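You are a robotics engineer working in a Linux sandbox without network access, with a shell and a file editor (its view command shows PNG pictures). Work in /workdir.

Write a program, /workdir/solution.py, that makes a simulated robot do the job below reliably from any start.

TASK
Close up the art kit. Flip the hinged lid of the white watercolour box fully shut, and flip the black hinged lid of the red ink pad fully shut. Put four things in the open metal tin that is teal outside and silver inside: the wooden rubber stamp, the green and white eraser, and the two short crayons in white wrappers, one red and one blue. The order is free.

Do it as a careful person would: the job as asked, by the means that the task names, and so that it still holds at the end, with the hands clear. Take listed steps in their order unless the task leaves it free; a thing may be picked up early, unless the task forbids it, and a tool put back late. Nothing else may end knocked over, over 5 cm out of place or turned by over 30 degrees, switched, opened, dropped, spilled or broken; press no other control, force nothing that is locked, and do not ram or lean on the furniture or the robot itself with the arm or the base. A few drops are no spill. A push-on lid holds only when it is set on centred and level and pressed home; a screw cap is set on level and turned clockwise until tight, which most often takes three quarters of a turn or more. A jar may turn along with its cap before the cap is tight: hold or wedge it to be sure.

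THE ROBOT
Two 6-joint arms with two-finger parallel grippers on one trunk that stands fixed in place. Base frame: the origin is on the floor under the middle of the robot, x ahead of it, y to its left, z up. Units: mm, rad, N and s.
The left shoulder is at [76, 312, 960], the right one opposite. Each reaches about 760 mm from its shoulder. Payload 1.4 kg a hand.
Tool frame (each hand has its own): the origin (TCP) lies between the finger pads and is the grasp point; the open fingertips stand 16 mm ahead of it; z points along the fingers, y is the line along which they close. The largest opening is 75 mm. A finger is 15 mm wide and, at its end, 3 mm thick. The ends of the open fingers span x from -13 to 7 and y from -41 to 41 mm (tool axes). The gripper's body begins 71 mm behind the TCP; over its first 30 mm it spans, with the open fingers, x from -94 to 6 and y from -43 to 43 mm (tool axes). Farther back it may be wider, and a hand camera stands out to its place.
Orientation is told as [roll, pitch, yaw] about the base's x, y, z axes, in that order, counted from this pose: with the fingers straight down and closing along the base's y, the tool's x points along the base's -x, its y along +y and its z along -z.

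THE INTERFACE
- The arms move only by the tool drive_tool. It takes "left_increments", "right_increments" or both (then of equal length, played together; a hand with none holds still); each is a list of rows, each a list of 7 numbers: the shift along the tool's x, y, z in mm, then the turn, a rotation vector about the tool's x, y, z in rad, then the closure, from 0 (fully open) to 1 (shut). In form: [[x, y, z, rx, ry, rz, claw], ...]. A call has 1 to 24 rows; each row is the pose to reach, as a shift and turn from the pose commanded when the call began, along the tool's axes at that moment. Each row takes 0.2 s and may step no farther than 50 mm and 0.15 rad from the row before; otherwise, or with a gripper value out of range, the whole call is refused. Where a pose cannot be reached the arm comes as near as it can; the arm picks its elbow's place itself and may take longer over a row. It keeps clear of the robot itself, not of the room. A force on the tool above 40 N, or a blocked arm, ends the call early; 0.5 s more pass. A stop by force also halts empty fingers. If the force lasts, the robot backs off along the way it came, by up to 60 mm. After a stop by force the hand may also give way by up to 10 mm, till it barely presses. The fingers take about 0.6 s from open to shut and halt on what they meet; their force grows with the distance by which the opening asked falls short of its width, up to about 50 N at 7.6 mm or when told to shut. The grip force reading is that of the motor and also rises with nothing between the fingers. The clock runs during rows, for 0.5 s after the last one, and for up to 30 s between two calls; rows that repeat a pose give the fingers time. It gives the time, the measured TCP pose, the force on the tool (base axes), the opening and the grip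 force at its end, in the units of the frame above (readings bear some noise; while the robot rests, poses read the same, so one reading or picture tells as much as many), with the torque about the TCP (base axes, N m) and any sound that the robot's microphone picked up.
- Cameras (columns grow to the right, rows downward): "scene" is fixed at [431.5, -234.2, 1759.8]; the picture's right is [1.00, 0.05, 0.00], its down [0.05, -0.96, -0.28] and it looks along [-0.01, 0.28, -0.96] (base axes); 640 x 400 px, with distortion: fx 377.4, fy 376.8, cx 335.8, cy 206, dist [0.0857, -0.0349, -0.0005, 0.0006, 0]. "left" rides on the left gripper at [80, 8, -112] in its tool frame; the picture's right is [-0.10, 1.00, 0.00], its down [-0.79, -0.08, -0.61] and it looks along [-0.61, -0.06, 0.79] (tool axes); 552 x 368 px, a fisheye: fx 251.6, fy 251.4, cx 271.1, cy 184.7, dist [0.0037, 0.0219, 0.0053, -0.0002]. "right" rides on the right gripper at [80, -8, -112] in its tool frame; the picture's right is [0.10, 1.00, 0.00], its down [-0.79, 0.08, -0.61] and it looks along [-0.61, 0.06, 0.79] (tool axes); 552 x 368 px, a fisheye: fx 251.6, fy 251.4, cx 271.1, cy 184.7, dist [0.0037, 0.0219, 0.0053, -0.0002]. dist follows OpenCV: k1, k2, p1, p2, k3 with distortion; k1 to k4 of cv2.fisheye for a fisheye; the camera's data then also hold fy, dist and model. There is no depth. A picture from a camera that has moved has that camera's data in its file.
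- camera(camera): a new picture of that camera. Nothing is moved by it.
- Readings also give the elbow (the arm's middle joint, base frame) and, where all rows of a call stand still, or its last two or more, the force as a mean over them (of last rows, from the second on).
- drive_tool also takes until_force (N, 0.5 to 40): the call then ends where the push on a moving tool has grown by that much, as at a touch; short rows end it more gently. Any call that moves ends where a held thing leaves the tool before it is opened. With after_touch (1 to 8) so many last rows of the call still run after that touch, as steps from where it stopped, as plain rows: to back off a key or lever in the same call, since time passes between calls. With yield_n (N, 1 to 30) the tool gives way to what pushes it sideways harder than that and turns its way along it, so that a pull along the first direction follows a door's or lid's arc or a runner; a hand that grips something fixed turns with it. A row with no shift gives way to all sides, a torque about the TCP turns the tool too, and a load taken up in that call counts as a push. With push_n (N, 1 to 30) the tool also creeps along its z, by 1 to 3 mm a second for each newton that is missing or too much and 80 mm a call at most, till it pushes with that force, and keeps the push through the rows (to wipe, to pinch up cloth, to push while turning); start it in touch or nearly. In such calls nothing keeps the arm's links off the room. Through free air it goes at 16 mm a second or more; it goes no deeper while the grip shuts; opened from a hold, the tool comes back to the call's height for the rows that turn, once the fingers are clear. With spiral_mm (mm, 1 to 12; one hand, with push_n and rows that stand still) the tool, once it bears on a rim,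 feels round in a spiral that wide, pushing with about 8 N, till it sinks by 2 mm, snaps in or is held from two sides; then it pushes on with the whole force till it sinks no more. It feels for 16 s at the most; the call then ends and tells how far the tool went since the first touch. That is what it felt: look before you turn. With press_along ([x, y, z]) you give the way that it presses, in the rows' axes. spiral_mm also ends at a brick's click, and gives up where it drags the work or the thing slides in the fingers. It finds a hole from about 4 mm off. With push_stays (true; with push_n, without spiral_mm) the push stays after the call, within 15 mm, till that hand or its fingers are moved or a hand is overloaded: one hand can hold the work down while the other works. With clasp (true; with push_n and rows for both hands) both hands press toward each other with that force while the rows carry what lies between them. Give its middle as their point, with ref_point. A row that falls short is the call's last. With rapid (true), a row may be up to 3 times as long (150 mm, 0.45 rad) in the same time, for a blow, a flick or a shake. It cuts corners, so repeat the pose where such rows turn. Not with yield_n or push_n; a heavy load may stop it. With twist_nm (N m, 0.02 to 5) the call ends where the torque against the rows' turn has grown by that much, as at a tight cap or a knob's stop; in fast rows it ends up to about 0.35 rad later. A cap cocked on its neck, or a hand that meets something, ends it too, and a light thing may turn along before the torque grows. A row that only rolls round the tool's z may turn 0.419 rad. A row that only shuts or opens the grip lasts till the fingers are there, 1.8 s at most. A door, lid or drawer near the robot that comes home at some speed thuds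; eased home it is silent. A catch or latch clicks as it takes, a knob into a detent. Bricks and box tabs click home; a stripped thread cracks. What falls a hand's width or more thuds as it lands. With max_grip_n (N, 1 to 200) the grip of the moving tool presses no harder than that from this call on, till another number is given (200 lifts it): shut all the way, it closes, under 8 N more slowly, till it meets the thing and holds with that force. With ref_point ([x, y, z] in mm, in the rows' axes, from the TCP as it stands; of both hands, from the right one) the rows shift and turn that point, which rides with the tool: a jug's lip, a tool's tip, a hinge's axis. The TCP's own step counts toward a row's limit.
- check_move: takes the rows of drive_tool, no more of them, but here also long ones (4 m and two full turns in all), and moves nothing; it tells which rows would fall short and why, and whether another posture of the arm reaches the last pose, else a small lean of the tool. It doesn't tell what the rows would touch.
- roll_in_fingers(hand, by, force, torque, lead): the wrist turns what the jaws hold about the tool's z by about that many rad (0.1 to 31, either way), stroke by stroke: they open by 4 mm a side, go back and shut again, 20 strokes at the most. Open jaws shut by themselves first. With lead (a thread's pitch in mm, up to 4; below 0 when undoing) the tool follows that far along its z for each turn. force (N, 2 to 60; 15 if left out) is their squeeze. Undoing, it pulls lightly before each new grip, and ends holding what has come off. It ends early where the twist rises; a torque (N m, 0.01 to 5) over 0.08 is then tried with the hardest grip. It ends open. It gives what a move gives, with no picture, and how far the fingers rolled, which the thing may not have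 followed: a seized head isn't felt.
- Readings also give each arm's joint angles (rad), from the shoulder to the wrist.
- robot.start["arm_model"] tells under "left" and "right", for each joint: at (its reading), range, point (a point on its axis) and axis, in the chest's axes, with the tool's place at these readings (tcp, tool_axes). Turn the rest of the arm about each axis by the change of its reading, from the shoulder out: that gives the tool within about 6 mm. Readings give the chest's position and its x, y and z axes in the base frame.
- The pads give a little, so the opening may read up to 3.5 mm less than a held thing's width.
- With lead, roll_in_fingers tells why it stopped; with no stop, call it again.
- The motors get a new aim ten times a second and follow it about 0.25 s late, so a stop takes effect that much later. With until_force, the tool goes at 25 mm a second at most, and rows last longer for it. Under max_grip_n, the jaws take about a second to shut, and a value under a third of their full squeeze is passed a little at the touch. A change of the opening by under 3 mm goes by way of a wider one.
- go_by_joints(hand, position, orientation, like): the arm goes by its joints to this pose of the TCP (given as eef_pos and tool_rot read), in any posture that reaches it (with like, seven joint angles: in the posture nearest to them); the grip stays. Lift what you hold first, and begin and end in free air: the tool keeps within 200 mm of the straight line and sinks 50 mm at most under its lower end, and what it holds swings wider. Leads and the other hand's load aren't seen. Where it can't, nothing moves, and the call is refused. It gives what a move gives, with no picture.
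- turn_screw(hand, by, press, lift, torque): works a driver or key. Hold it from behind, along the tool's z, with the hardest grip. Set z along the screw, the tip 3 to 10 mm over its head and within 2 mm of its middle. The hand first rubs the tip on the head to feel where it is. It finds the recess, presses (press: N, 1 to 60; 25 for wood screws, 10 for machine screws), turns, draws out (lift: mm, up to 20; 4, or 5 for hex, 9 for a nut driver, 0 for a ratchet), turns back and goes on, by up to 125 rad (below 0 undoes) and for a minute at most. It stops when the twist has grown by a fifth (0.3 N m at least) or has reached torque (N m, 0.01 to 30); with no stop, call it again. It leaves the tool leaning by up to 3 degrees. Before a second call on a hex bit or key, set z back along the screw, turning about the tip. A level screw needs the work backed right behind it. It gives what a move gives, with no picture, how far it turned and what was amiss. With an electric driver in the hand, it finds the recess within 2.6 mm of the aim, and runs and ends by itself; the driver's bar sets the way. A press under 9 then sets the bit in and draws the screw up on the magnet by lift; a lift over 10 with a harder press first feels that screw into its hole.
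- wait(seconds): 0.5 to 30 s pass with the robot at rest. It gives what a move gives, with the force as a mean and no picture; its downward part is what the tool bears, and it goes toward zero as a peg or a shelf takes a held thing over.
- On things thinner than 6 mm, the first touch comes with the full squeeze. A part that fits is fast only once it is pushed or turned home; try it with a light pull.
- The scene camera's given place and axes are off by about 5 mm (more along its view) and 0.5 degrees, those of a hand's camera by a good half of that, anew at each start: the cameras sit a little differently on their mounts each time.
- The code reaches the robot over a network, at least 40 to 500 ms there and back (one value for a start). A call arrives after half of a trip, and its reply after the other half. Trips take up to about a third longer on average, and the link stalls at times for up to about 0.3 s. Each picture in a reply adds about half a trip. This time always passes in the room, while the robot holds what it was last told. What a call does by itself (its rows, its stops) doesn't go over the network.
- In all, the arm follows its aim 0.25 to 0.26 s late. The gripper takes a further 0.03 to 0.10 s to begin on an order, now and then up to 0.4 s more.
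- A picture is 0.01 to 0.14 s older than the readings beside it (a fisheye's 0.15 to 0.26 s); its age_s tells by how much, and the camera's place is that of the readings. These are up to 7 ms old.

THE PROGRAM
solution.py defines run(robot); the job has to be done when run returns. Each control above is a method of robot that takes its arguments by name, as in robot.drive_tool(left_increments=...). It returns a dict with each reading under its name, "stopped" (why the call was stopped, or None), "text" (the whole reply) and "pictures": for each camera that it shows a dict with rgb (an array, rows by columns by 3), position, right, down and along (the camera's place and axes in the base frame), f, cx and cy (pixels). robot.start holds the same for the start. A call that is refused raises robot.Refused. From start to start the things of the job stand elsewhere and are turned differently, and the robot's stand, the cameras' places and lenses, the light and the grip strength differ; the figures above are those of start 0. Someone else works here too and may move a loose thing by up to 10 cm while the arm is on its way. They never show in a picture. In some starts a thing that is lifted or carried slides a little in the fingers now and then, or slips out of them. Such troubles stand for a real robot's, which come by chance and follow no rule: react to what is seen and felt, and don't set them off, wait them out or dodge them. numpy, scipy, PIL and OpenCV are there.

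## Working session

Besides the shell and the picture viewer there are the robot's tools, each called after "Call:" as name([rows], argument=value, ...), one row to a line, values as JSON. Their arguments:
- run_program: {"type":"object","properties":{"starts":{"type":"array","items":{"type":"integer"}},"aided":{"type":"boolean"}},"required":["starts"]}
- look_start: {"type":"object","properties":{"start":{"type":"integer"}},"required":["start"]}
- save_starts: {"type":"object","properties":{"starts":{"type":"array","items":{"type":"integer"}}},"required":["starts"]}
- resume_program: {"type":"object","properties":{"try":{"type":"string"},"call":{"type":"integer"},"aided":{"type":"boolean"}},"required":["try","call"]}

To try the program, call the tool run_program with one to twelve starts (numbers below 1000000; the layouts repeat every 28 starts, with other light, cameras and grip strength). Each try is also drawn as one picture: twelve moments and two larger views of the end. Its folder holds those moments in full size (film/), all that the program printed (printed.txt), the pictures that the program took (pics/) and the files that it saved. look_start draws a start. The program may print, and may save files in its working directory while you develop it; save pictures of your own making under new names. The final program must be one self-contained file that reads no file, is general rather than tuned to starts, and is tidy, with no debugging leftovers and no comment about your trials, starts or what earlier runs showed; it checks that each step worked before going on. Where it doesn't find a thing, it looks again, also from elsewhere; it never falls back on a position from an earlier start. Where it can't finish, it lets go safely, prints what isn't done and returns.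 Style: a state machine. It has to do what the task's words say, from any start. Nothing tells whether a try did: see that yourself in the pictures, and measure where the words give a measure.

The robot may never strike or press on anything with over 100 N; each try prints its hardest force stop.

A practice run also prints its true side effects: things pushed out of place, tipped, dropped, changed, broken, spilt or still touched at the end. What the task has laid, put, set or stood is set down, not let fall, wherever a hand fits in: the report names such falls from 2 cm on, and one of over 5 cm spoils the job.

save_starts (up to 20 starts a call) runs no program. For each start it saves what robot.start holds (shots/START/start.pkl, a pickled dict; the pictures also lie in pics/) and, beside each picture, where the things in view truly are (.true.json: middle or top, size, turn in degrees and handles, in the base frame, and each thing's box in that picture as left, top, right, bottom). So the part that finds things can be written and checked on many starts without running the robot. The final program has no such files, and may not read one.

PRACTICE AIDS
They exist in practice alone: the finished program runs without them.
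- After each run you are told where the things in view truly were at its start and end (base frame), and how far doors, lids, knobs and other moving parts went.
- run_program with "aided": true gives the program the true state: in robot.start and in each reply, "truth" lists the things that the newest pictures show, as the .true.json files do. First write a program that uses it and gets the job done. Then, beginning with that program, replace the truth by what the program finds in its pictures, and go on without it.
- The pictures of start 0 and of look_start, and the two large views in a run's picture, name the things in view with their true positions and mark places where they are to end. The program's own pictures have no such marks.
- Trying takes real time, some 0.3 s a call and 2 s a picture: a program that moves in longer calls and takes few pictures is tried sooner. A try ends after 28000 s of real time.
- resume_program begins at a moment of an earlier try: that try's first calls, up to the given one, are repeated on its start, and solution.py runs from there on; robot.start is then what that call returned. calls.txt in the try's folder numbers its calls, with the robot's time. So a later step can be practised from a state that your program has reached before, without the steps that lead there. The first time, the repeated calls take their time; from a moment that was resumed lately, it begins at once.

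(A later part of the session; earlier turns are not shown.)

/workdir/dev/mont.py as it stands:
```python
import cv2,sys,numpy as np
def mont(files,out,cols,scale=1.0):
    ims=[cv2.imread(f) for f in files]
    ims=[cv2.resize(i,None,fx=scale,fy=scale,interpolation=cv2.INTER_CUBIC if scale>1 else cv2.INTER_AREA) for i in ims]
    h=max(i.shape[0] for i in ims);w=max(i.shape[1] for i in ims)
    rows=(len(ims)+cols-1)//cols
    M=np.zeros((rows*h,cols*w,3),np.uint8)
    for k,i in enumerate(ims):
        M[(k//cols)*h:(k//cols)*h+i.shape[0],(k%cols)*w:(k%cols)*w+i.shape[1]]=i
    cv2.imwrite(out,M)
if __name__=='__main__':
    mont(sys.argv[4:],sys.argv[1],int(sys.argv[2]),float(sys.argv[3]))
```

View /workdir/dev/m1.png

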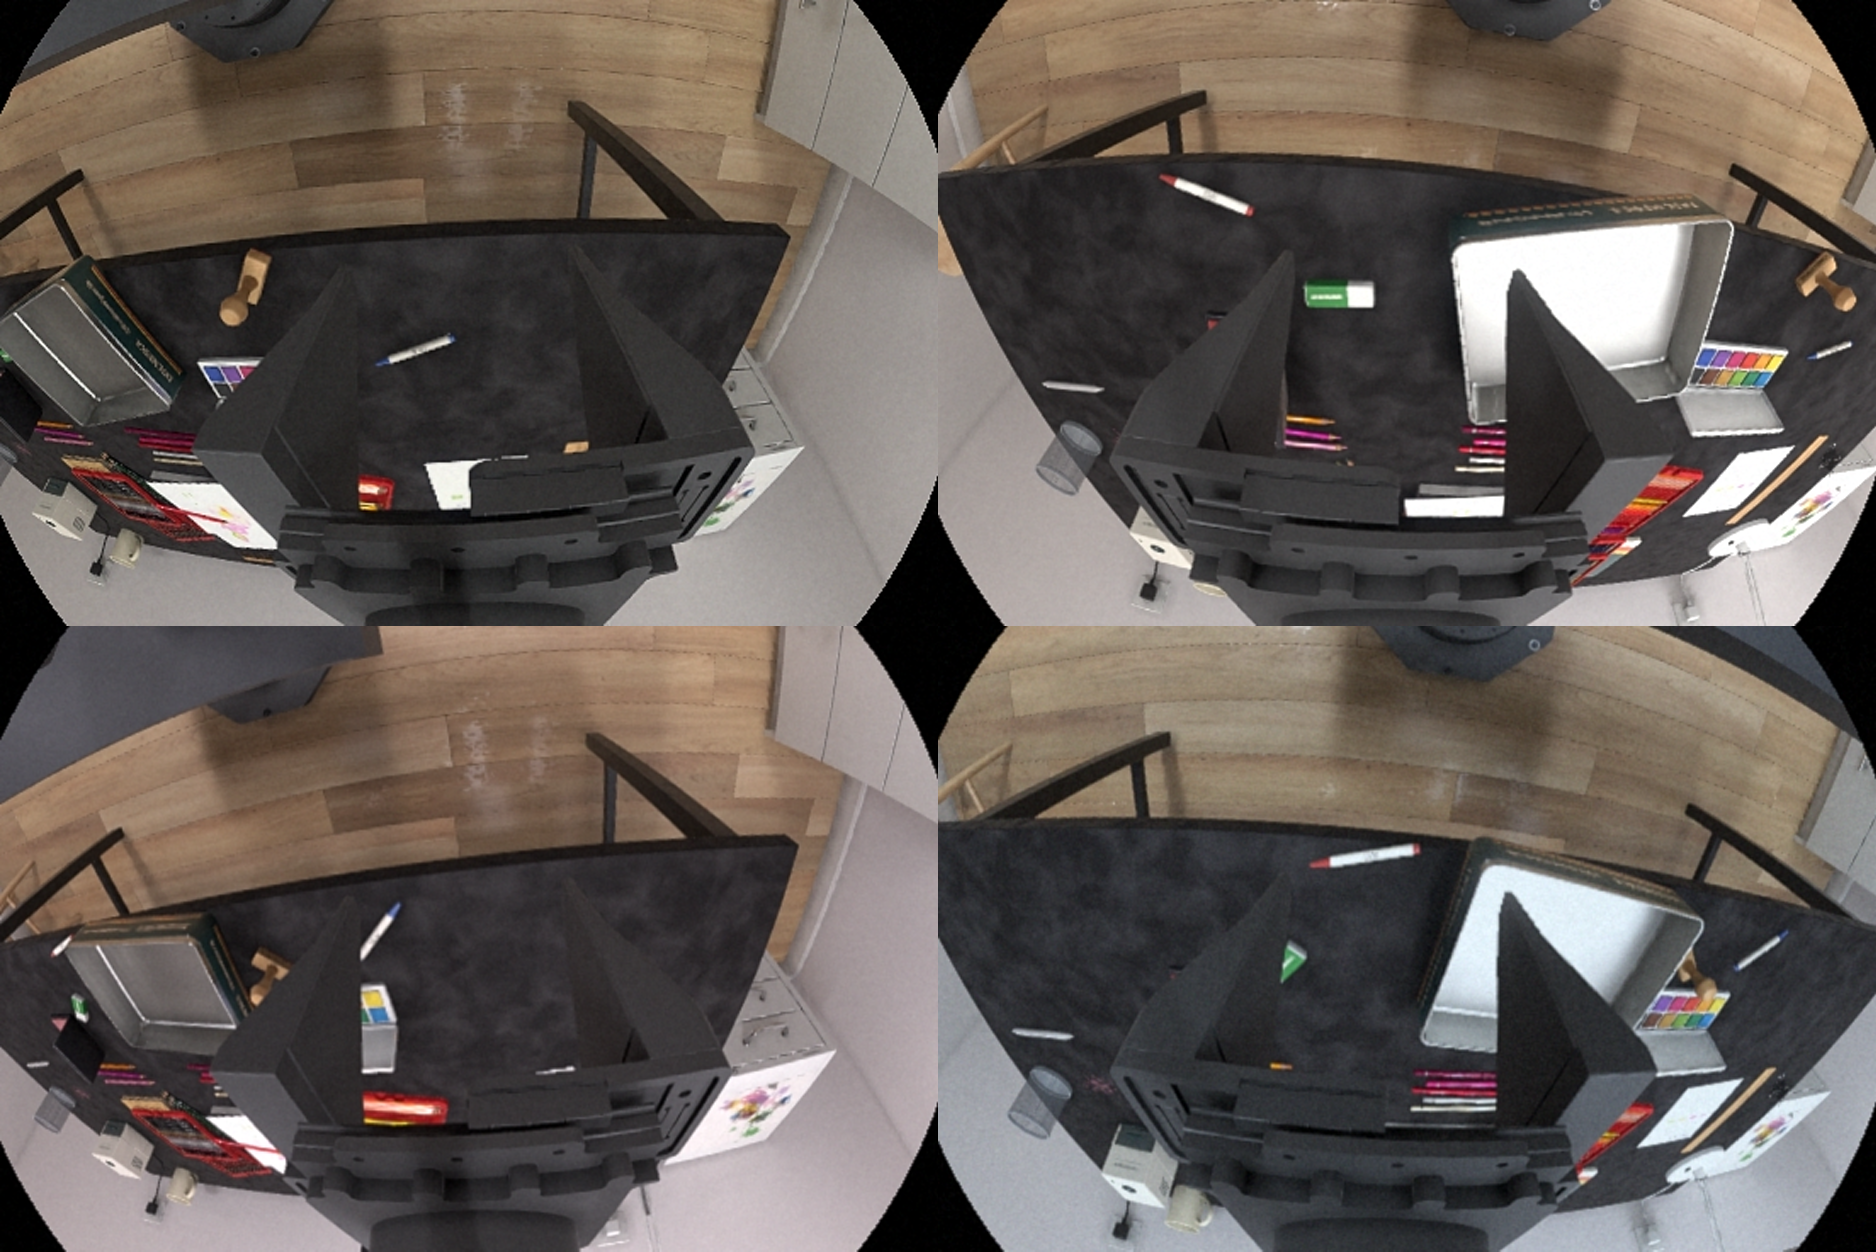

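View /workdir/dev/m2.png

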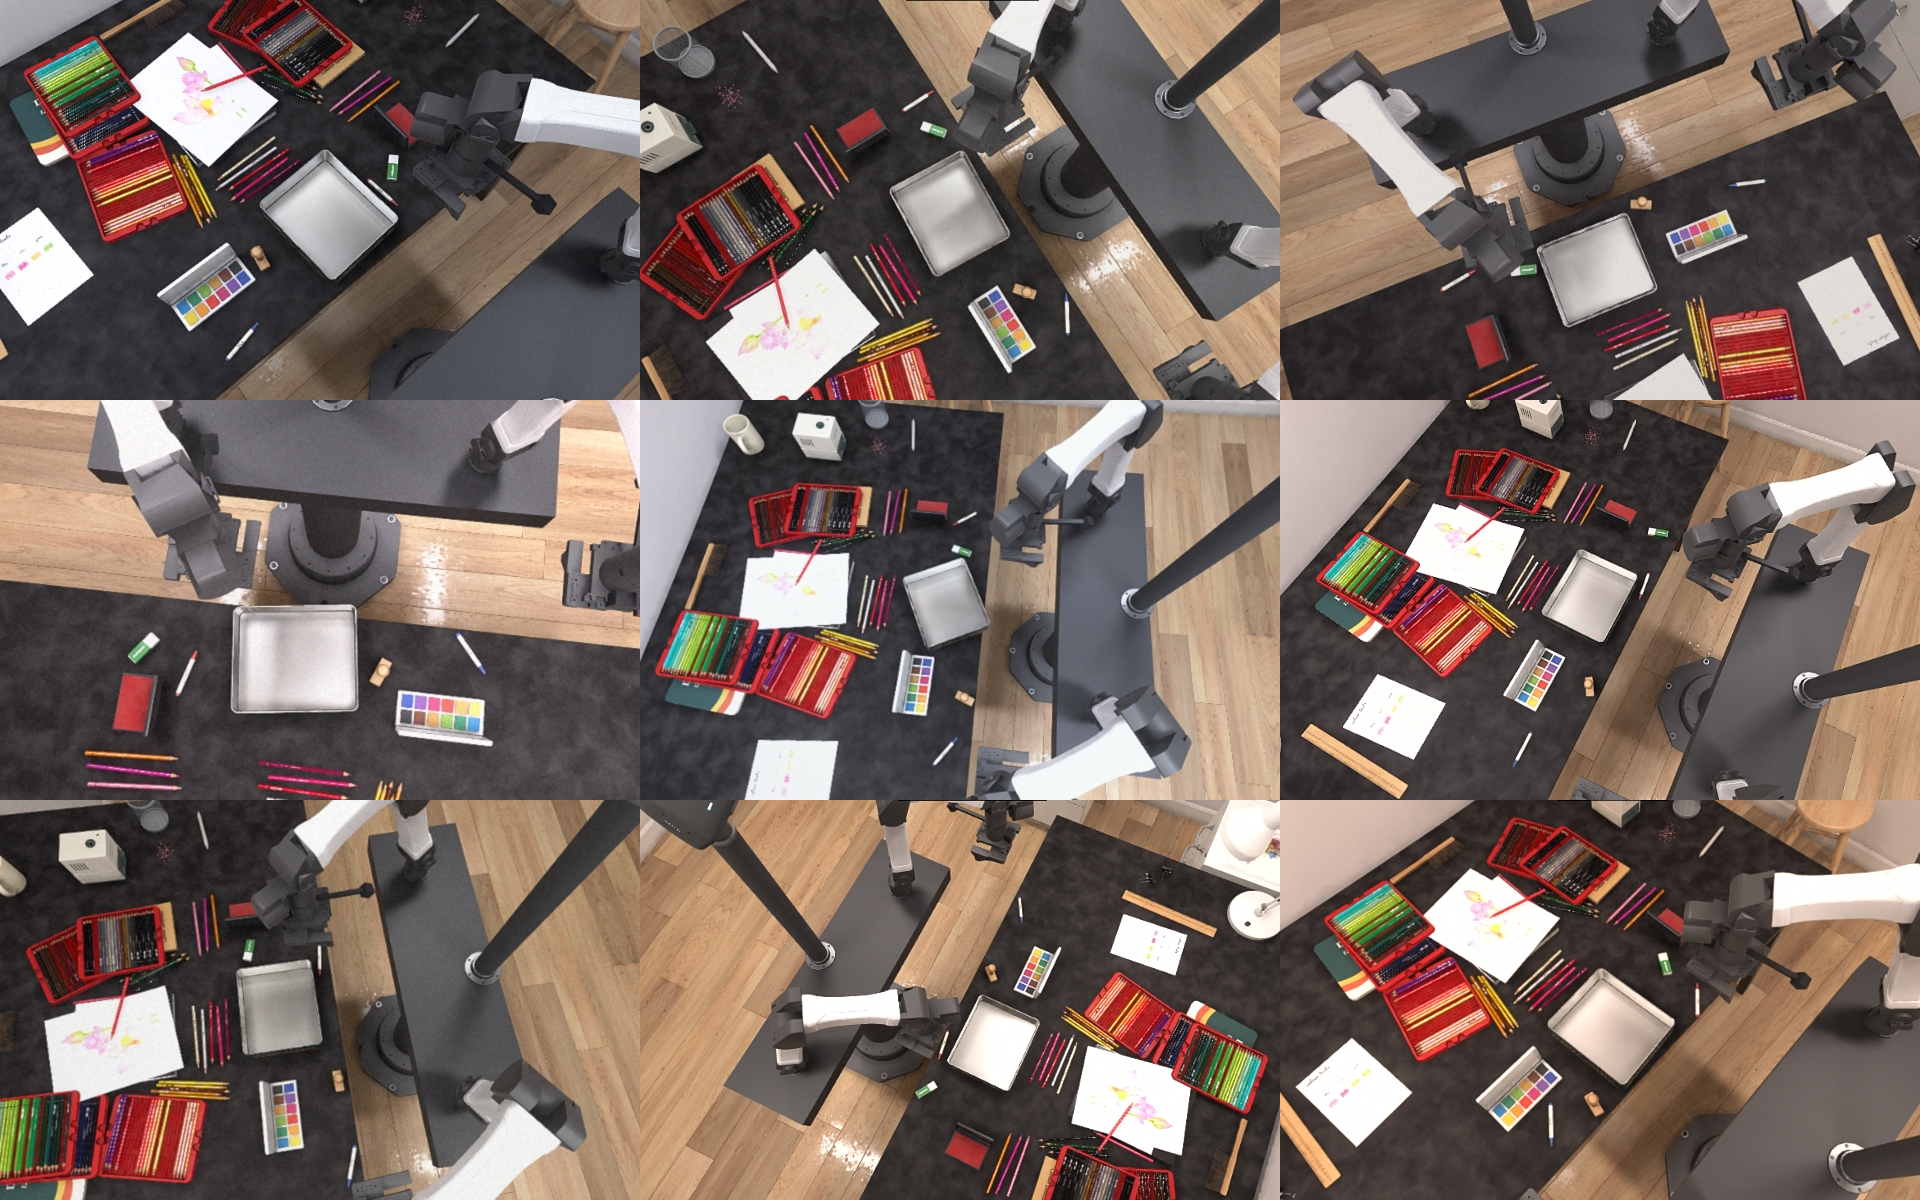

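```bash
cd /workdir; cat > dev/geo.py <<'E'
import numpy as np, cv2, json, pickle
from scipy.spatial.transform import Rotation as Rot
from scipy.optimize import least_squares
def camR(p): return np.array([p['right'],p['down'],p['along']],float).T
def project(p,P,R=None,t=None):
    R=camR(p) if R is None else R; t=np.array(p['position'],float) if t is None else t
    X=(np.asarray(P,float)-t)@R
    d=np.array(p['dist'],float)
    if p['model']=='fisheye':
        r=np.hypot(X[...,0],X[...,1])+1e-12; th=np.arctan2(r,X[...,2])
        td=th*(1+d[0]*th**2+d[1]*th**4+d[2]*th**6+d[3]*th**8)
        x=X[...,0]/r*td;y=X[...,1]/r*td
    else:
        a=X[...,0]/X[...,2];b=X[...,1]/X[...,2];r2=a*a+b*b
        k=1+d[0]*r2+d[1]*r2**2+d[4]*r2**3
        x=a*k+2*d[2]*a*b+d[3]*(r2+2*a*a);y=b*k+d[2]*(r2+2*b*b)+2*d[3]*a*b
    return np.stack([p['f']*x+p['cx'],p['fy']*y+p['cy']],-1)
def corners(x):
    s=np.array(x['size'])/2;c=np.array(x['centre'])
    C=np.array([[i,j,k] for i in(-1,1) for j in(-1,1) for k in(-1,1)])*s
    return Rot.from_euler('z',x['yaw'],degrees=True).apply(C)+c
E
cat > dev/t1.py <<'E'
import sys; sys.path.insert(0,'dev')
from geo import *
np.set_printoptions(precision=1,suppress=True,linewidth=200)
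for s in range(0,14):
  d=pickle.load(open(f'shots/{s}/start.pkl','rb'))
  for c in ['scene','left','right']:
    p=d['pictures'][c];T=[x for x in json.load(open(f'shots/{s}/pics/000_{c}.true.json'))['things'] if 'box' in x and 'size' in x and x['name'] not in('rubber stamp',)]
    h,w=p['rgb'].shape[:2]
    T=[x for x in T if x['box'][0]>1 and x['box'][1]>1 and x['box'][2]<w-2 and x['box'][3]<h-2]
    def res(v):
        R=Rot.from_rotvec(v[:3]).as_matrix()@camR(p);t=p['position']+v[3:]
        o=[]
        for x in T:
            u=project(p,corners(x),R,t);o+=list(np.r_[u.min(0),u.max(0)]-x['box'])
        return np.r_[o,v[3:]/30]
    r=least_squares(res,np.zeros(6),loss='soft_l1',x_scale=[.01]*3+[5]*3)
    print(s,c,len(T),'rot deg',np.degrees(r.x[:3]),'pos',r.x[3:],'rms0 %.1f rms %.1f'%(np.sqrt(np.mean(res(np.zeros(6))**2)),np.sqrt(np.mean(r.fun**2))), p['f'],p['cx'],p['cy'])
E
python3 dev/t1.py
```

```text
0 scene 6 rot deg [ 0.  -0.2 -0.2] pos [-8.  -3.9  5.6] rms0 1.4 rms 0.5 377.4 335.8 206.0
0 left 6 rot deg [-2.4 -0.   4.1] pos [-17.5 -13.6  15.8] rms0 14.5 rms 9.0 251.6 271.1 184.7
0 right 6 rot deg [-3.5  0.8 -1.8] pos [ 2.9 12.5  6.6] rms0 9.8 rms 4.3 251.6 271.1 184.7
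1 scene 10 rot deg [-0.   0.5  0.1] pos [9.6 6.  3.7] rms0 2.7 rms 1.8 538.3 335.8 206.0
1 left 6 rot deg [ 0.3 -0.4  3.1] pos [ 6.9 -0.8  5.8] rms0 15.3 rms 9.0 251.6 271.1 184.7
1 right 10 rot deg [-2.5  1.4 -1.2] pos [ 4.5 -0.6  0.5] rms0 18.6 rms 17.3 251.6 271.1 184.7
2 scene 7 rot deg [-0.   0.8  0.6] pos [24.9 -1.5 -2.8] rms0 4.6 rms 1.2 540.9 335.8 206.0
2 left 7 rot deg [ 0.2  0.2 -1.3] pos [-10.4   0.   16.4] rms0 13.7 rms 12.1 251.6 271.1 184.7
2 right 7 rot deg [-0.3  2.6  1.4] pos [ 2.9 -2.1 12.4] rms0 12.3 rms 11.2 251.6 271.1 184.7
3 scene 7 rot deg [0.7 0.8 0. ] pos [13.  -9.   8.3] rms0 2.0 rms 1.8 394.5 335.8 206.0
3 left 6 rot deg [ 0.6  1.4 -1.3] pos [-18.6  -9.5  10.3] rms0 14.4 rms 8.6 251.6 271.1 184.7
3 right 5 rot deg [-0.3 -0.4 -0.8] pos [-0.5  1.4  4.8] rms0 7.6 rms 7.1 251.6 271.1 184.7
4 scene 12 rot deg [ 0.3 -0.4  0.2] pos [-1.6  0.   2.4] rms0 4.4 rms 2.2 540.9 335.8 206.0
4 left 7 rot deg [ 3.8 -1.8 -5.1] pos [ 0.3 11.4  9.4] rms0 13.2 rms 8.0 251.6 271.1 184.7
4 right 10 rot deg [-2.9  2.4  2.7] pos [1.5 0.9 7.2] rms0 17.7 rms 15.8 251.6 271.1 184.7
5 scene 5 rot deg [-0.4 -0.4 -0.4] pos [-11.3   6.3   1.8] rms0 1.4 rms 0.7 350.9 335.8 206.0
5 left 5 rot deg [-0.4  1.7 -0.6] pos [ -3.5 -13.6  23.1] rms0 15.2 rms 11.4 251.6 271.1 184.7
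5 right 5 rot deg [-3.8  1.2  0.4] pos [ 1.7 14.6  8.5] rms0 13.1 rms 11.9 251.6 271.1 184.7
6 scene 6 rot deg [ 1.2 -0.3  0.2] pos [-6.  -6.7 18.4] rms0 4.2 rms 2.1 416.7 335.8 206.0
6 left 4 rot deg [1.7 1.6 1.5] pos [-4.  -6.3 13.5] rms0 5.0 rms 2.0 251.6 271.1 184.7
6 right 6 rot deg [-0.3 -0.7  1.1] pos [-2.3  2.5 -1.4] rms0 10.3 rms 9.2 251.6 271.1 184.7
7 scene 11 rot deg [-0.4 -0.4  0.2] pos [-2.1 -1.4 -1.4] rms0 3.7 rms 1.4 540.9 335.8 206.0
7 left 8 rot deg [0.3 2.1 0.9] pos [-27.5  15.9  54. ] rms0 8.2 rms 7.9 251.6 271.1 184.7
7 right 10 rot deg [-0.1  2.1 -2.3] pos [-1.3  7.5 10.3] rms0 16.9 rms 16.4 251.6 271.1 184.7
8 scene 6 rot deg [ 0.6 -1.7  0.1] pos [-26.9  -7.3   0.1] rms0 2.2 rms 1.0 393.8 335.8 206.0
8 left 5 rot deg [-0.5 -1.3 -1.2] pos [-16.6  -5.4   8.9] rms0 15.3 rms 11.2 251.6 271.1 184.7
8 right 5 rot deg [-2.8  4.6  1. ] pos [10.2 -1.4  9.8] rms0 12.0 rms 4.8 251.6 271.1 184.7
9 scene 6 rot deg [ 0.7  0.4 -0.1] pos [ 3.7 -6.7  1. ] rms0 2.5 rms 0.9 376.2 335.8 206.0
9 left 6 rot deg [-1.2 -1.2 -2.2] pos [-14.9   0.4  -1.9] rms0 14.5 rms 9.6 251.6 271.1 184.7
9 right 6 rot deg [-1.7  2.2  0.8] pos [-4.9 -9.2  3.7] rms0 11.4 rms 9.2 251.6 271.1 184.7
10 scene 6 rot deg [ 0.4 -0.9 -0.4] pos [-28.8  -6.2   2.2] rms0 4.6 rms 2.7 485.1 335.8 206.0
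10 left 5 rot deg [-1.2  0.9  0.1] pos [-2.1 -4.4 13.3] rms0 14.8 rms 12.1 251.6 271.1 184.7
10 right 5 rot deg [-1.1  3.3  2.3] pos [ 8.   3.3 19. ] rms0 6.8 rms 1.0 251.6 271.1 184.7
11 scene 7 rot deg [-1.   0.2  0.3] pos [ 7.4 17.5 12.4] rms0 2.4 rms 1.6 455.3 335.8 206.0
11 left 5 rot deg [-0.3 -2.8 -2.8] pos [-17.3   5.5  -4.1] rms0 7.7 rms 1.6 251.6 271.1 184.7
11 right 6 rot deg [-3.1 -1.4  1.7] pos [-12.3   1.6  -7.3] rms0 7.5 rms 3.2 251.6 271.1 184.7
12 scene 9 rot deg [ 0.2 -0.  -0.2] pos [6.9 1.1 7.1] rms0 2.8 rms 1.0 431.0 335.8 206.0
12 left 8 rot deg [-2.2  5.6  0.2] pos [12.1 -8.5  5.6] rms0 14.5 rms 10.4 251.6 271.1 184.7
12 right 9 rot deg [-0.5  0.2 -4.4] pos [-1.2  8.5  6.3] rms0 17.8 rms 15.1 251.6 271.1 184.7
13 scene 6 rot deg [ 0.  -1.5 -0.3] pos [-21.8  -3.4  -1.4] rms0 2.3 rms 1.6 540.9 335.8 206.0
13 left 5 rot deg [-3.   1.7 -2. ] pos [3.8 1.  6.1] rms0 17.9 rms 11.2 251.6 271.1 184.7
13 right 5 rot deg [ 0.2 -1.4 -0.1] pos [-2.4  2.1  2.2] rms0 7.6 rms 5.6 251.6 271.1 184.7
```

```bash
cd /workdir; cat > solution.py <<'E'
import numpy as np, pickle, time
from scipy.spatial.transform import Rotation as Rot
R0=np.diag([-1.,1,-1])
def pose(r,h): return np.array(r[h+'_eef_pos']), Rot.from_euler('xyz',r[h+'_tool_rot']).as_matrix()@R0
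def run(robot):
    log=[]
    print([a for a in dir(robot) if not a.startswith('_')])
    st={'r':robot.start}
    def rec(tag,r):
        log.append((tag,r)); st['r']=r
        print('##',tag,list(r.get('pictures',{}).keys()),r['stopped'],r.get('t'))
    def move(h,p,R,claw=0,show=False,**k):
        p0,Rr=pose(st['r'],h)
        d=Rr.T@(np.array(p)-p0); w=Rot.from_matrix(Rr.T@R).as_rotvec()
        n=int(max(np.linalg.norm(d)/45,np.linalg.norm(w)/.14))+1
        rows=[list(d*(i+1)/n)+list(w*(i+1)/n)+[claw] for i in range(n)]
        r=robot.drive_tool(**{h+'_increments':rows},**k); rec('move '+h,r)
        p1,R1=pose(r,h)
        print('   err',np.round(p1-p,1),np.round(np.degrees(Rot.from_matrix(R1@R.T).as_rotvec()),1),r[h+'_ft_force'],r[h+'_joint angles'])
        if show: print(r['text']); print(r.keys())
    def ori(pitch=0,yaw=0,roll=0): return Rot.from_euler('xyz',[roll,pitch,yaw],degrees=True).as_matrix()@R0
    move('right',[400,-250,930],ori(),show=True)
    r=robot.camera(camera='right'); print(r['text'],r.keys()); log.append(('cam',r))
    r=robot.check_move(right_increments=[[-300,0,100,0,0,0,0]]); print(r)
    for h,s in(('right',-1),('left',1)):
        for p,R in [([400,s*250,930],ori()),([400,s*250,930],ori()),([400,s*250,930],ori()),([400,s*250,927],ori()),([403,s*250,927],ori()),([403,s*253,927],ori()),([500,s*250,900],ori()),([500,s*250,900],ori()),([500,s*200,900],ori(0,60)),([500,s*200,900],ori(0,-60)),([580,s*250,900],ori(-25,0)),([450,s*50,920],ori(-10,-s*30)),([350,s*350,900],ori(0,0))]:
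            move(h,p,R)
            r=robot.camera(camera=h); log.append(('cam',r))
    r=robot.camera(camera='scene'); log.append(('cam',r))
    r=robot.wait(seconds=0.5); print(r['text'])
    pickle.dump([('start',robot.start)]+log,open('log.pkl','wb'))
E
```

```text
(no output)
```

Call:
run_program(starts=[0], aided=true)

```text
start 0: the program ran to its end; ended at 54 s after 57 calls; force stops 0; side effects: none; picture: runs/003_start0/film.png
truly, at the start (base frame, mm): paint box lid middle [579.0, 320.0, 792.0], turned to 95.0 degrees (shut 0.0, open 180.0); ink pad lid middle [580.0, -208.0, 793.0], turned to 100.1 degrees (shut 0.0, open 180.0); rubber stamp middle [401.0, 211.0, 784.0], turned -70.0 degrees; tin top [471.0, 34.0, 754.0], turned 85.0 degrees; eraser middle [587.0, -163.0, 756.0], turned 82.0 degrees; crayon middle [464.0, 340.0, 754.0], turned -74.0 degrees; crayon middle [417.0, -234.0, 754.0], turned 51.0 degrees; pencil tin middle [471.0, 34.0, 778.0], turned 85.0 degrees; box of watercolours middle [536.0, 320.0, 756.0], turned -90.0 degrees; ink pad middle [580.0, -256.0, 756.0], turned 0.0 degrees
truly, at the end (base frame, mm): paint box lid middle [579.0, 320.0, 792.0], turned to 95.0 degrees (shut 0.0, open 180.0); ink pad lid middle [580.0, -208.0, 793.0], turned to 100.1 degrees (shut 0.0, open 180.0); rubber stamp middle [401.0, 211.0, 784.0], turned -70.0 degrees; tin top [471.0, 34.0, 754.0], turned 85.0 degrees; eraser middle [587.0, -163.0, 756.0], turned 82.0 degrees; crayon middle [464.0, 340.0, 754.0], turned -74.0 degrees; crayon middle [417.0, -234.0, 754.0], turned 51.0 degrees; box of watercolours middle [536.0, 320.0, 756.0], turned -90.0 degrees; ink pad middle [580.0, -256.0, 756.0],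 turned 0.0 degrees; pencil tin middle [471.0, 34.0, 778.0], turned 85.0 degrees; tangerine pencil middle [676.0, -246.0, 754.0], turned -88.0 degrees; magenta pencil middle [702.0, -238.0, 754.0], turned -91.0 degrees; rose pink pencil middle [728.0, -230.0, 754.0], turned -87.0 degrees; blending stump middle [689.0, -560.0, 755.0], turned -82.0 degrees; pumpkin pencil middle [767.0, 340.0, 757.0], turned -104.0 degrees; mulberry pencil middle [666.0, 78.0, 754.0], turned -91.0 degrees
truly, parts that move: paint box lid turns from 0 (shut) to 180 (open) degrees: 95 at the start, 95 to 95 on the way, 95 at the end; ink pad lid turns from 0 (shut) to 180 (open) degrees: 100.1 at the start, 100.1 to 100.1 on the way, 100.1 at the end; swatch book cover turns from 0 (shut) to 185 (open) degrees: -0 at the start, -0 to -0 on the way, -0 at the end
, 1.571, -0.155]
## move left [] None 28.5
   err [-0.8  2.4  3.7] [-0.2 -0.6 -0.1] [-7.0, 0.7, -3.1] [0.122, 0.44, 0.0, 1.468, 1.223, 1.569, 0.12]
## move left [] None 29.7
   err [-0.9  0.6  0.2] [-0.1  0.6  0.2] [-5.2, 1.1, -2.5] [0.126, 0.463, 0.0, 1.452, 1.236, 1.567, 0.131]
## move left [] None 30.9
   err [ 1.7 -1.  -0.3] [ 0.1 -0.1  0.1] [-1.6, 1.7, 1.2] [0.131, 0.463, 0.0, 1.452, 1.225, 1.573, 0.133]
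## move left [] None 32.2
   err [ 0.  -0.3 -1.9] [ 0.   0.1 -0.1] [2.3, -0.6, 1.4] [0.131, 0.461, 0.0, 1.473, 1.208, 1.571, 0.127]
## move left [] None 33.4
   err [-2.9 -0.4 -1.3] [ 0.   0.1 -0.2] [-4.6, 0.4, -1.4] [0.131, 0.463, 0.0, 1.47, 1.213, 1.571, 0.127]
## move left [] None 34.6
   err [ 0.7 -1.7  0.9] [-0.  -0.3 -0.2] [-5.6, -0.3, -1.3] [0.126, 0.468, 0.0, 1.452, 1.218, 1.571, 0.122]
## move left [] None 36.2
   err [-0.2  0.2  1.9] [ 0.2 -0.1  0.2] [-12.4, 1.1, -2.1] [0.103, 0.956, 0.0, 0.737, 1.449, 1.576, 0.108]
## move left [] None 37.4
   err [1.2 0.3 1.6] [ 0.2 -0.2  0.2] [-5.2, 0.9, 0.2] [0.103, 0.962, 0.0, 0.726, 1.45, 1.574, 0.106]
## move left [] None 40.1
   err [ -0.7   3.2 -11.6] [ 0.   1.1 -0.4] [-0.3, 0.4, -0.2] [0.126, 0.848, 0.0, 0.988, 1.325, 1.569, 1.166]
## move left [] None 44.2
   err [ 0.4 -0.7  2.8] [0.1 0.2 0.8] [-6.8, 1.7, -1.5] [0.291, 0.939, 0.0, 0.764, 1.442, 1.573, -0.744]
## move left [] None 46.9
   err [ 0.3 -5.4 -1.7] [-0.4  0.  -1.3] [13.5, -1.5, 1.6] [0.11, 0.799, 0.0, 1.047, 0.859, 1.602, 0.08]
## move left [] None 49.1
   err [4.1 2.7 3.1] [ 0.2 -0.9  1.1] [-9.3, 5.3, -3.6] [0.562, 0.824, 0.0, 0.878, 1.255, 1.592, 0.056]
## move left [] None 51.7
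   err [ 2.3 -0.2 -2.7] [-0.2  0.3 -0.3] [7.0, 0.4, 1.1] [-0.147, 0.309, 0.0, 1.801, 1.037, 1.569, -0.154]
t: 53.4
left_eef_pos: [352.1, 350.0, 897.2]
left_tool_rot: [-0.002, 0.007, -0.005]
left_ft_force: [4.3, -1.0, -0.5]
left_mean force: [4.05, 0.37, -0.03]
left_ft_torque: [0.03, 0.02, 0.05]
left_opening: 75.0
left_grip_force: 0.0
left_joint angles: [-0.147, 0.309, 0.0, 1.801, 1.038, 1.569, -0.152]
left_elbow: [159.1, 314.9, 1211.9]
right_eef_pos: [349.6, -351.7, 896.9]
right_tool_rot: [0.002, 0.016, 0.003]
right_ft_force: [3.3, -0.8, -0.6]
right_mean force: [2.58, -0.34, -0.12]
right_ft_torque: [0.02, 0.01, -0.02]
right_opening: 75.0
right_grip_force: 0.0
right_joint angles: [-0.154, 0.309, 0.0, 1.803, 1.044, 1.571, -0.155]
right_elbow: [159.1, -314.9, 1210.9]
chest position: [-0.1, 0.1, 960.0]
chest axes: [[1.0, 0.0, 0.0], [0.0, 1.0, 0.0], [0.0, 0.0, 1.0]]
```

```bash
cd /workdir; ls; ls -R tries | head -100
```

```text
dev
pics
runs
shots
solution.py
start0ls: cannot access 'tries': No such file or directory
```

```bash
cd /workdir; ls -R runs | head -100; head -80 runs/003_start0/printed.txt; head -20 runs/003_start0/calls.txt
```

```text
runs:
003_start0

runs/003_start0:
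calls.txt
film
film.png
log.pkl
pics
printed.txt
solution.py

runs/003_start0/film:
00_0s.png
01_6s.png
02_11s.png
03_19s.png
04_24s.png
05_30s.png
06_30s.png
07_35s.png
08_40s.png
09_47s.png
10_52s.png
11_54s.png

runs/003_start0/pics:
000_left.json
000_left.png
000_right.json
000_right.png
000_scene.json
000_scene.png
002_right.json
002_right.png
005_right.json
005_right.png
007_right.json
007_right.png
010_right.json
010_right.png
012_right.json
012_right.png
014_right.json
014_right.png
016_right.json
016_right.png
019_right.json
019_right.png
021_right.json
021_right.png
023_right.json
023_right.png
026_right.json
026_right.png
028_right.json
028_right.png
030_right.json
030_right.png
033_right.json
033_right.png
035_left.json
035_left.png
038_left.json
038_left.png
040_left.json
040_left.png
042_left.json
042_left.png
044_left.json
044_left.png
046_left.json
046_left.png
049_left.json
049_left.png
051_left.json
051_left.png
054_left.json
054_left.png
056_left.json
056_left.png
059_left.json
059_left.png
061_left.json
061_left.png
063_left.json
063_left.png
064_scene.json
064_scene.png
['Refused', 'start']
## move right [] None 1.8
   err [-0.4  0.   1.1] [-0.1 -0.2 -0. ] [-7.8, -0.8, -2.3] [0.131, 0.45, 0.0, 1.464, 1.223, 1.573, 0.129]
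t: 1.8
left_eef_pos: [251.5, 477.1, 985.7]
left_tool_rot: [0.01, 0.002, 0.0]
left_ft_force: [-0.3, -0.1, 0.9]
left_ft_torque: [0.0, -0.01, -0.04]
left_opening: 75.0
left_grip_force: 0.1
left_joint angles: [-0.639, 0.08, 0.0, 1.721, 1.335, 1.581, -0.639]
left_elbow: [93.0, 325.0, 1223.1]
right_eef_pos: [399.6, -250.0, 931.1]
right_tool_rot: [-0.002, -0.003, 0.0]
right_ft_force: [-7.8, -0.8, -2.3]
right_ft_torque: [-0.03, -0.03, -0.05]
right_opening: 75.0
right_grip_force: 0.1
right_joint angles: [0.131, 0.45, 0.0, 1.464, 1.223, 1.573, 0.129]
right_elbow: [193.7, -282.1, 1198.0]
right joints allow a turn about the tool's z of: [1.92, -2.269]
chest position: [-0.1, 0.1, 960.0]
chest axes: [[1.0, 0.0, 0.0], [0.0, 1.0, 0.0], [0.0, 0.0, 1.0]]
dict_keys(['stopped', 'text', 't', 'left_eef_pos', 'left_tool_rot', 'left_ft_force', 'left_ft_torque', 'left_opening', 'left_grip_force', 'left_joint angles', 'left_elbow', 'right_eef_pos', 'right_tool_rot', 'right_ft_force', 'right_ft_torque', 'right_opening', 'right_grip_force', 'right_joint angles', 'right_elbow', "right joints allow a turn about the tool's z of", 'chest position', 'chest axes', 'truth', 'pictures'])
taken dict_keys(['stopped', 'text', 'taken', 'truth', 'pictures'])
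{'stopped': None, 'text': 'right hand would fall short: row 1 (row 1: joint 4 at its end (1 is at the shoulder); short by 194.0 mm and 0.0 rad; no clear posture reaches the last pose from here)', 'right hand would fall short': 'row 1 (row 1: joint 4 at its end (1 is at the shoulder); short by 194.0 mm and 0.0 rad; no clear posture reaches the last pose from here)', 'truth': [{'name': 'paint box lid', 'centre': [579.0, 320.0, 792.0], 'handles': [[579.0, 320.0, 825.0]], 'moves': 'turns', 'axis': [0.0, 1.0, 0.0], 'pivot': [570.0, 320.0, 758.0], 'now': 95.0, 'shut_open': [0.0, 180.0]}, {'name': 'ink pad lid', 'centre': [580.0, -208.0, 793.0], 'handles': [[580.0, -204.0, 829.0]], 'moves': 'turns', 'axis': [-1.0, 0.0, 0.0], 'pivot': [580.0, -220.0, 758.0], 'now': 100.1, 'shut_open': [0.0, 180.0]}, {'name': 'rubber stamp', 'centre': [401.0, 211.0, 784.0], 'size': [52.0, 25.0, 68.0], 'yaw': -70.0, 'tilt': 0, 'foot_top_z': [750.0, 818.0]}, {'name': 'tin', 'top': [471.0, 34.0, 754.0], 'size': [226.0, 192.0], 'yaw': 85.0}, {'name': 'eraser', 'centre': [587.0, -163.0, 756.0], 'size': [62.0, 22.0, 12.0], 'yaw': 82.0, 'tilt': 0, 'foot_top_z': [750.0, 762.0]}, {'name': 'crayon', 'centre': [464.0, 340.0, 754.0], 'size': [92.0, 8.0, 8.0], 'yaw': -74.0, 'tilt': 0, 'foot_top_z': [750.0, 758.0]}, {'name': 'crayon', 'centre': [417.0, -234.0, 754.0], 'size': [92.0, 8.0, 8.0], 'yaw': 51.0, 'tilt': 0, 'foot_top_z': [750.0, 758.0]}, {'name': 'ink pad', 'centre': [580.0, -256.0, 756.0], 'size': [110.0, 72.0, 12.0], 'yaw': 0.0, 'tilt': 0, 'foot_top_z': [750.0, 762.0]}, {'name': 'tangerine pencil', 'centre': [676.0, -246.0, 754.0], 'size': [171.0, 8.0, 8.0], 'yaw': -88.0, 'tilt': 0, 'foot_top_z': [750.0, 758.0]}, {'name': 'pencil tin', 'centre': [471.0, 34.0, 778.0], 'size': [232.0, 198.0, 56.0], 'yaw':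 85.0, 'tilt': 0, 'foot_top_z': [750.0, 806.0]}, {'name': 'magenta pencil', 'centre': [702.0, -238.0, 754.0], 'size': [171.0, 8.0, 8.0], 'yaw': -91.0, 'tilt': 0, 'foot_top_z': [750.0, 758.0]}, {'name': 'rose pink pencil', 'centre': [728.0, -230.0, 754.0], 'size': [171.0, 8.0, 8.0], 'yaw': -87.0, 'tilt': 0, 'foot_top_z': [750.0, 758.0]}, {'name': 'box of watercolours', 'centre': [536.0, 320.0, 756.0], 'size': [164.0, 66.0, 12.0], 'yaw': -90.0, 'tilt': 0, 'foot_top_z': [750.0, 762.0]}], 'pictures': {}}
## move right [] None 3.2
   err [ 0.4 -0.1  1.6] [-0.1 -0.4 -0. ] [-4.6, 0.3, -1.0] [0.131, 0.45, 0.0, 1.463, 1.222, 1.574, 0.131]
## move right [] None 4.4
   err [ 0.3  0.7 -0.9] [ 0.1  0.2 -0. ] [-2.0, 0.0, -0.3] [0.129, 0.463, 0.0, 1.456, 1.227, 1.567, 0.129]
## move right [] None 5.6
   err [ 0.7  1.4 -1.1] [0.1 0.1 0.1] [1.0, -0.7, -0.9] [0.133, 0.461, 0.0, 1.457, 1.223, 1.569, 0.129]
## move right [] None 6.8
   err [-0.9 -0.3 -1. ] [-0.   0.4  0.1] [-1.5, 1.4, -0.6] [0.127, 0.463, 0.0, 1.47, 1.216, 1.569, 0.127]
## move right [] None 8.0
   err [-2.2 -0.5  0.7] [0.1 0.1 0.1] [-4.5, 0.2, -1.8] [0.127, 0.463, 0.0, 1.463, 1.218, 1.569, 0.126]
## move right [] None 9.2
   err [0.3 0.2 1. ] [ 0.1 -0.3 -0.1] [-5.5, -0.6, -1.1] [0.12, 0.464, 0.0, 1.456, 1.216, 1.569, 0.122]
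## move right [] None 10.8
   err [ 2.5 -1.2  0.3] [-0.1 -0.5 -0. ] [-11.6, -1.0, -3.0] [0.101, 0.96, 0.0, 0.735, 1.438, 1.574, 0.101]
## move right [] None 12.2
   err [ 1.  -1.2  0.5] [-0.  -0.1 -0.1] [5.0, 0.7, 1.1] [0.099, 0.963, 0.0, 0.728, 1.449, 1.573, 0.103]
## move right [] None 14.8
   err [-2.5 -1.7 -8.2] [-0.3  1.5 -0.6] [-0.3, -0.4, -0.9] [0.288, 0.946, 0.0, 0.799, 1.422, 1.567, -0.75]
## move right [] None 18.8
   err [0.2 3.9 1. ] [0.4 0.1 1. ] [10.6, 1.7, 0.3] [0.14, 0.834, 0.0, 0.962, 1.347, 1.564, 1.169]
## move right [] None 21.5
   err [-1.4  0.9 -0.3] [-0.5  0.1 -0.6] [11.9, 2.7, 2.0] [0.106, 0.792, 0.0, 1.054, 0.862, 1.628, 0.103]
## move right [] None 23.7
   err [ 2.1 -3.1  5.4] [ 0.1 -1.3 -0.2] [-11.3, -7.9, -3.5] [0.564, 0.798, 0.0, 0.911, 1.237, 1.588, 0.042]
## move right [] None 26.1
   err [ 0.3 -1.2 -3.7] [0.2 0.8 0.2] [4.7, -0.3, 0.9] [-0.152, 0.312, 0.0, 1.801, 1.044, 1.571, -0.155]
## move left [] None 28.5
   err [-0.8  2.4  3.7] [-0.2 -0.6 -0.1] [-7.0, 0.7, -3.1] [0.122, 0.44, 0.0, 1.468, 1.223, 1.569, 0.12]
## move left [] None 29.7
   err [-0.9  0.6  0.2] [-0.1  0.6  0.2] [-5.2, 1.1, -2.5] [0.126, 0.463, 0.0, 1.452, 1.236, 1.567, 0.131]
## move left [] None 30.9
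   err [ 1.7 -1.  -0.3] [ 0.1 -0.1  0.1] [-1.6, 1.7, 1.2] [0.131, 0.463, 0.0, 1.452, 1.225, 1.573, 0.133]
## move left [] None 32.2
   err [ 0.  -0.3 -1.9] [ 0.   0.1 -0.1] [2.3, -0.6, 1.4] [0.131, 0.461, 0.0, 1.473, 1.208, 1.571, 0.127]
## move left [] None 33.4
   err [-2.9 -0.4 -1.3] [ 0.   0.1 -0.2] [-4.6, 0.4, -1.4] [0.131, 0.463, 0.0, 1.47, 1.213, 1.571, 0.127]
## move left [] None 34.6
   err [ 0.7 -1.7  0.9] [-0.  -0.3 -0.2] [-5.6, -0.3, -1.3] [0.126, 0.468, 0.0, 1.452, 1.218, 1.571, 0.122]
## move left [] None 36.2
   err [-0.2  0.2  1.9] [ 0.2 -0.1  0.2] [-12.4, 1.1, -2.1] [0.103, 0.956, 0.0, 0.737, 1.449, 1.576, 0.108]
## move left [] None 37.4
   err [1.2 0.3 1.6] [ 0.2 -0.2  0.2] [-5.2, 0.9, 0.2] [0.103, 0.962, 0.0, 0.726, 1.45, 1.574, 0.106]
## move left [] None 40.1
   err [ -0.7   3.2 -11.6] [ 0.   1.1 -0.4] [-0.3, 0.4, -0.2] [0.126, 0.848, 0.0, 0.988, 1.325, 1.569, 1.166]
## move left [] None 44.2
   err [ 0.4 -0.7  2.8] [0.1 0.2 0.8] [-6.8, 1.7, -1.5] [0.291, 0.939, 0.0, 0.764, 1.442, 1.573, -0.744]
## move left [] None 46.9
   err [ 0.3 -5.4 -1.7] [-0.4  0.  -1.3] [13.5, -1.5, 1.6] [0.11, 0.799, 0.0, 1.047, 0.859, 1.602, 0.08]
## move left [] None 49.1
   err [4.1 2.7 3.1] [ 0.2 -0.9  1.1] [-9.3, 5.3, -3.6] [0.562, 0.824, 0.0, 0.878, 1.255, 1.592, 0.056]
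## move left [] None 51.7
   err [ 2.3 -0.2 -2.7] [-0.2  0.3 -0.3] [7.0, 0.4, 1.1] [-0.147, 0.309, 0.0, 1.801, 1.037, 1.569, -0.154]
t: 53.4
left_eef_pos: [352.1, 350.0, 897.2]
1 1.8 s drive_tool
2 2.0 s camera
3 2.3 s check_move
4 3.2 s drive_tool
5 3.4 s camera
6 4.4 s drive_tool
7 4.6 s camera
8 5.6 s drive_tool
9 5.8 s camera
10 6.8 s drive_tool
11 7.0 s camera
12 8.0 s drive_tool
13 8.2 s camera
14 9.2 s drive_tool
15 9.4 s camera
16 10.8 s drive_tool
17 11.0 s camera
18 12.2 s drive_tool
19 12.4 s camera
20 14.8 s drive_tool
```

View /workdir/runs/003_start0/film.png

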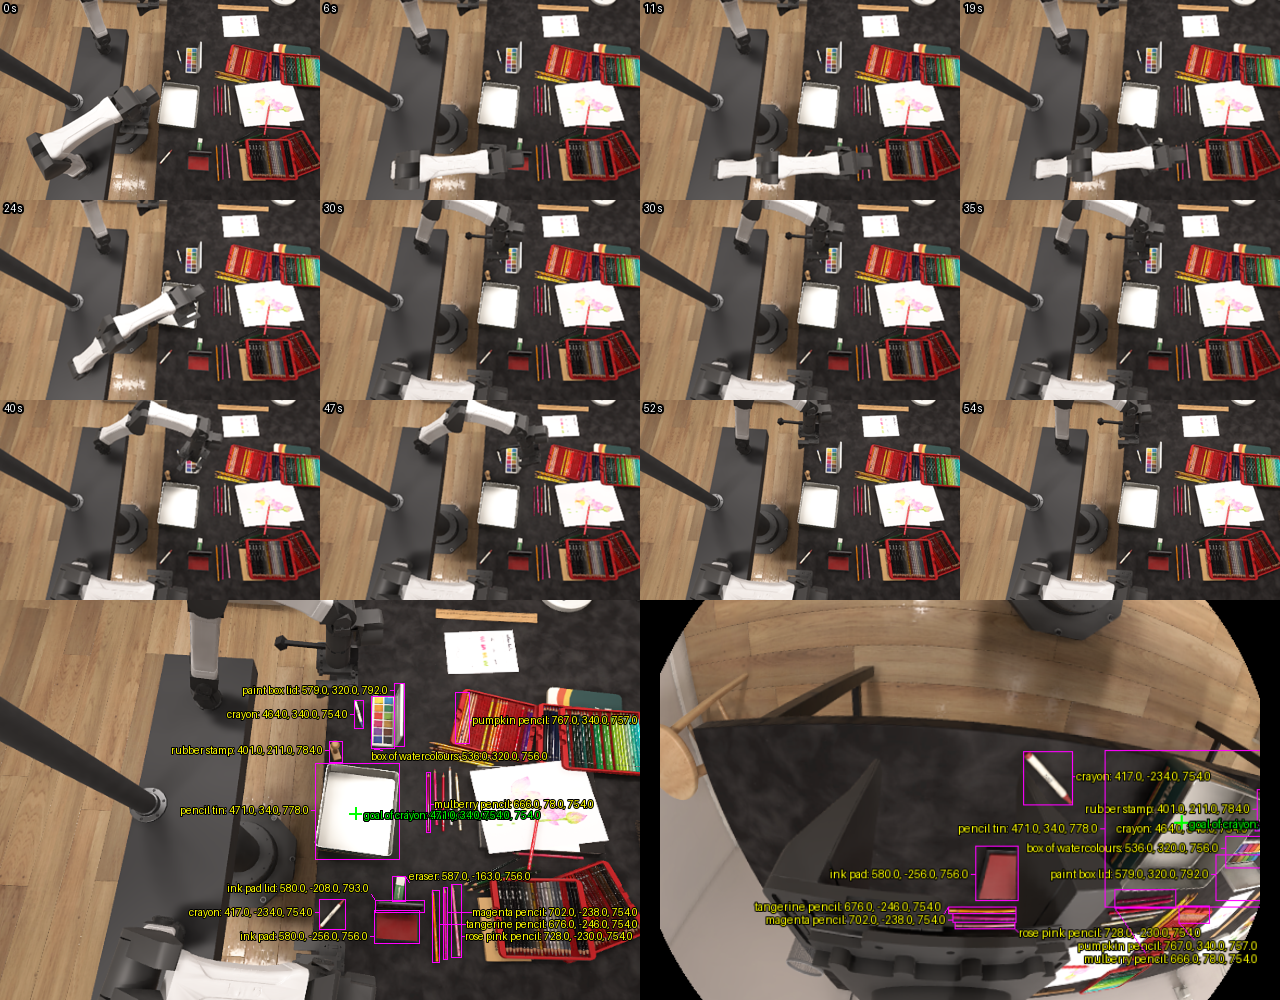

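```bash
cd /workdir; python3 dev/mont.py dev/m1.png 3 1.15 runs/003_start0/pics/{002,019,023,026,028,030}_right.png runs/003_start0/pics/{035,051,059}_left.png
```

```text
(no output)
```

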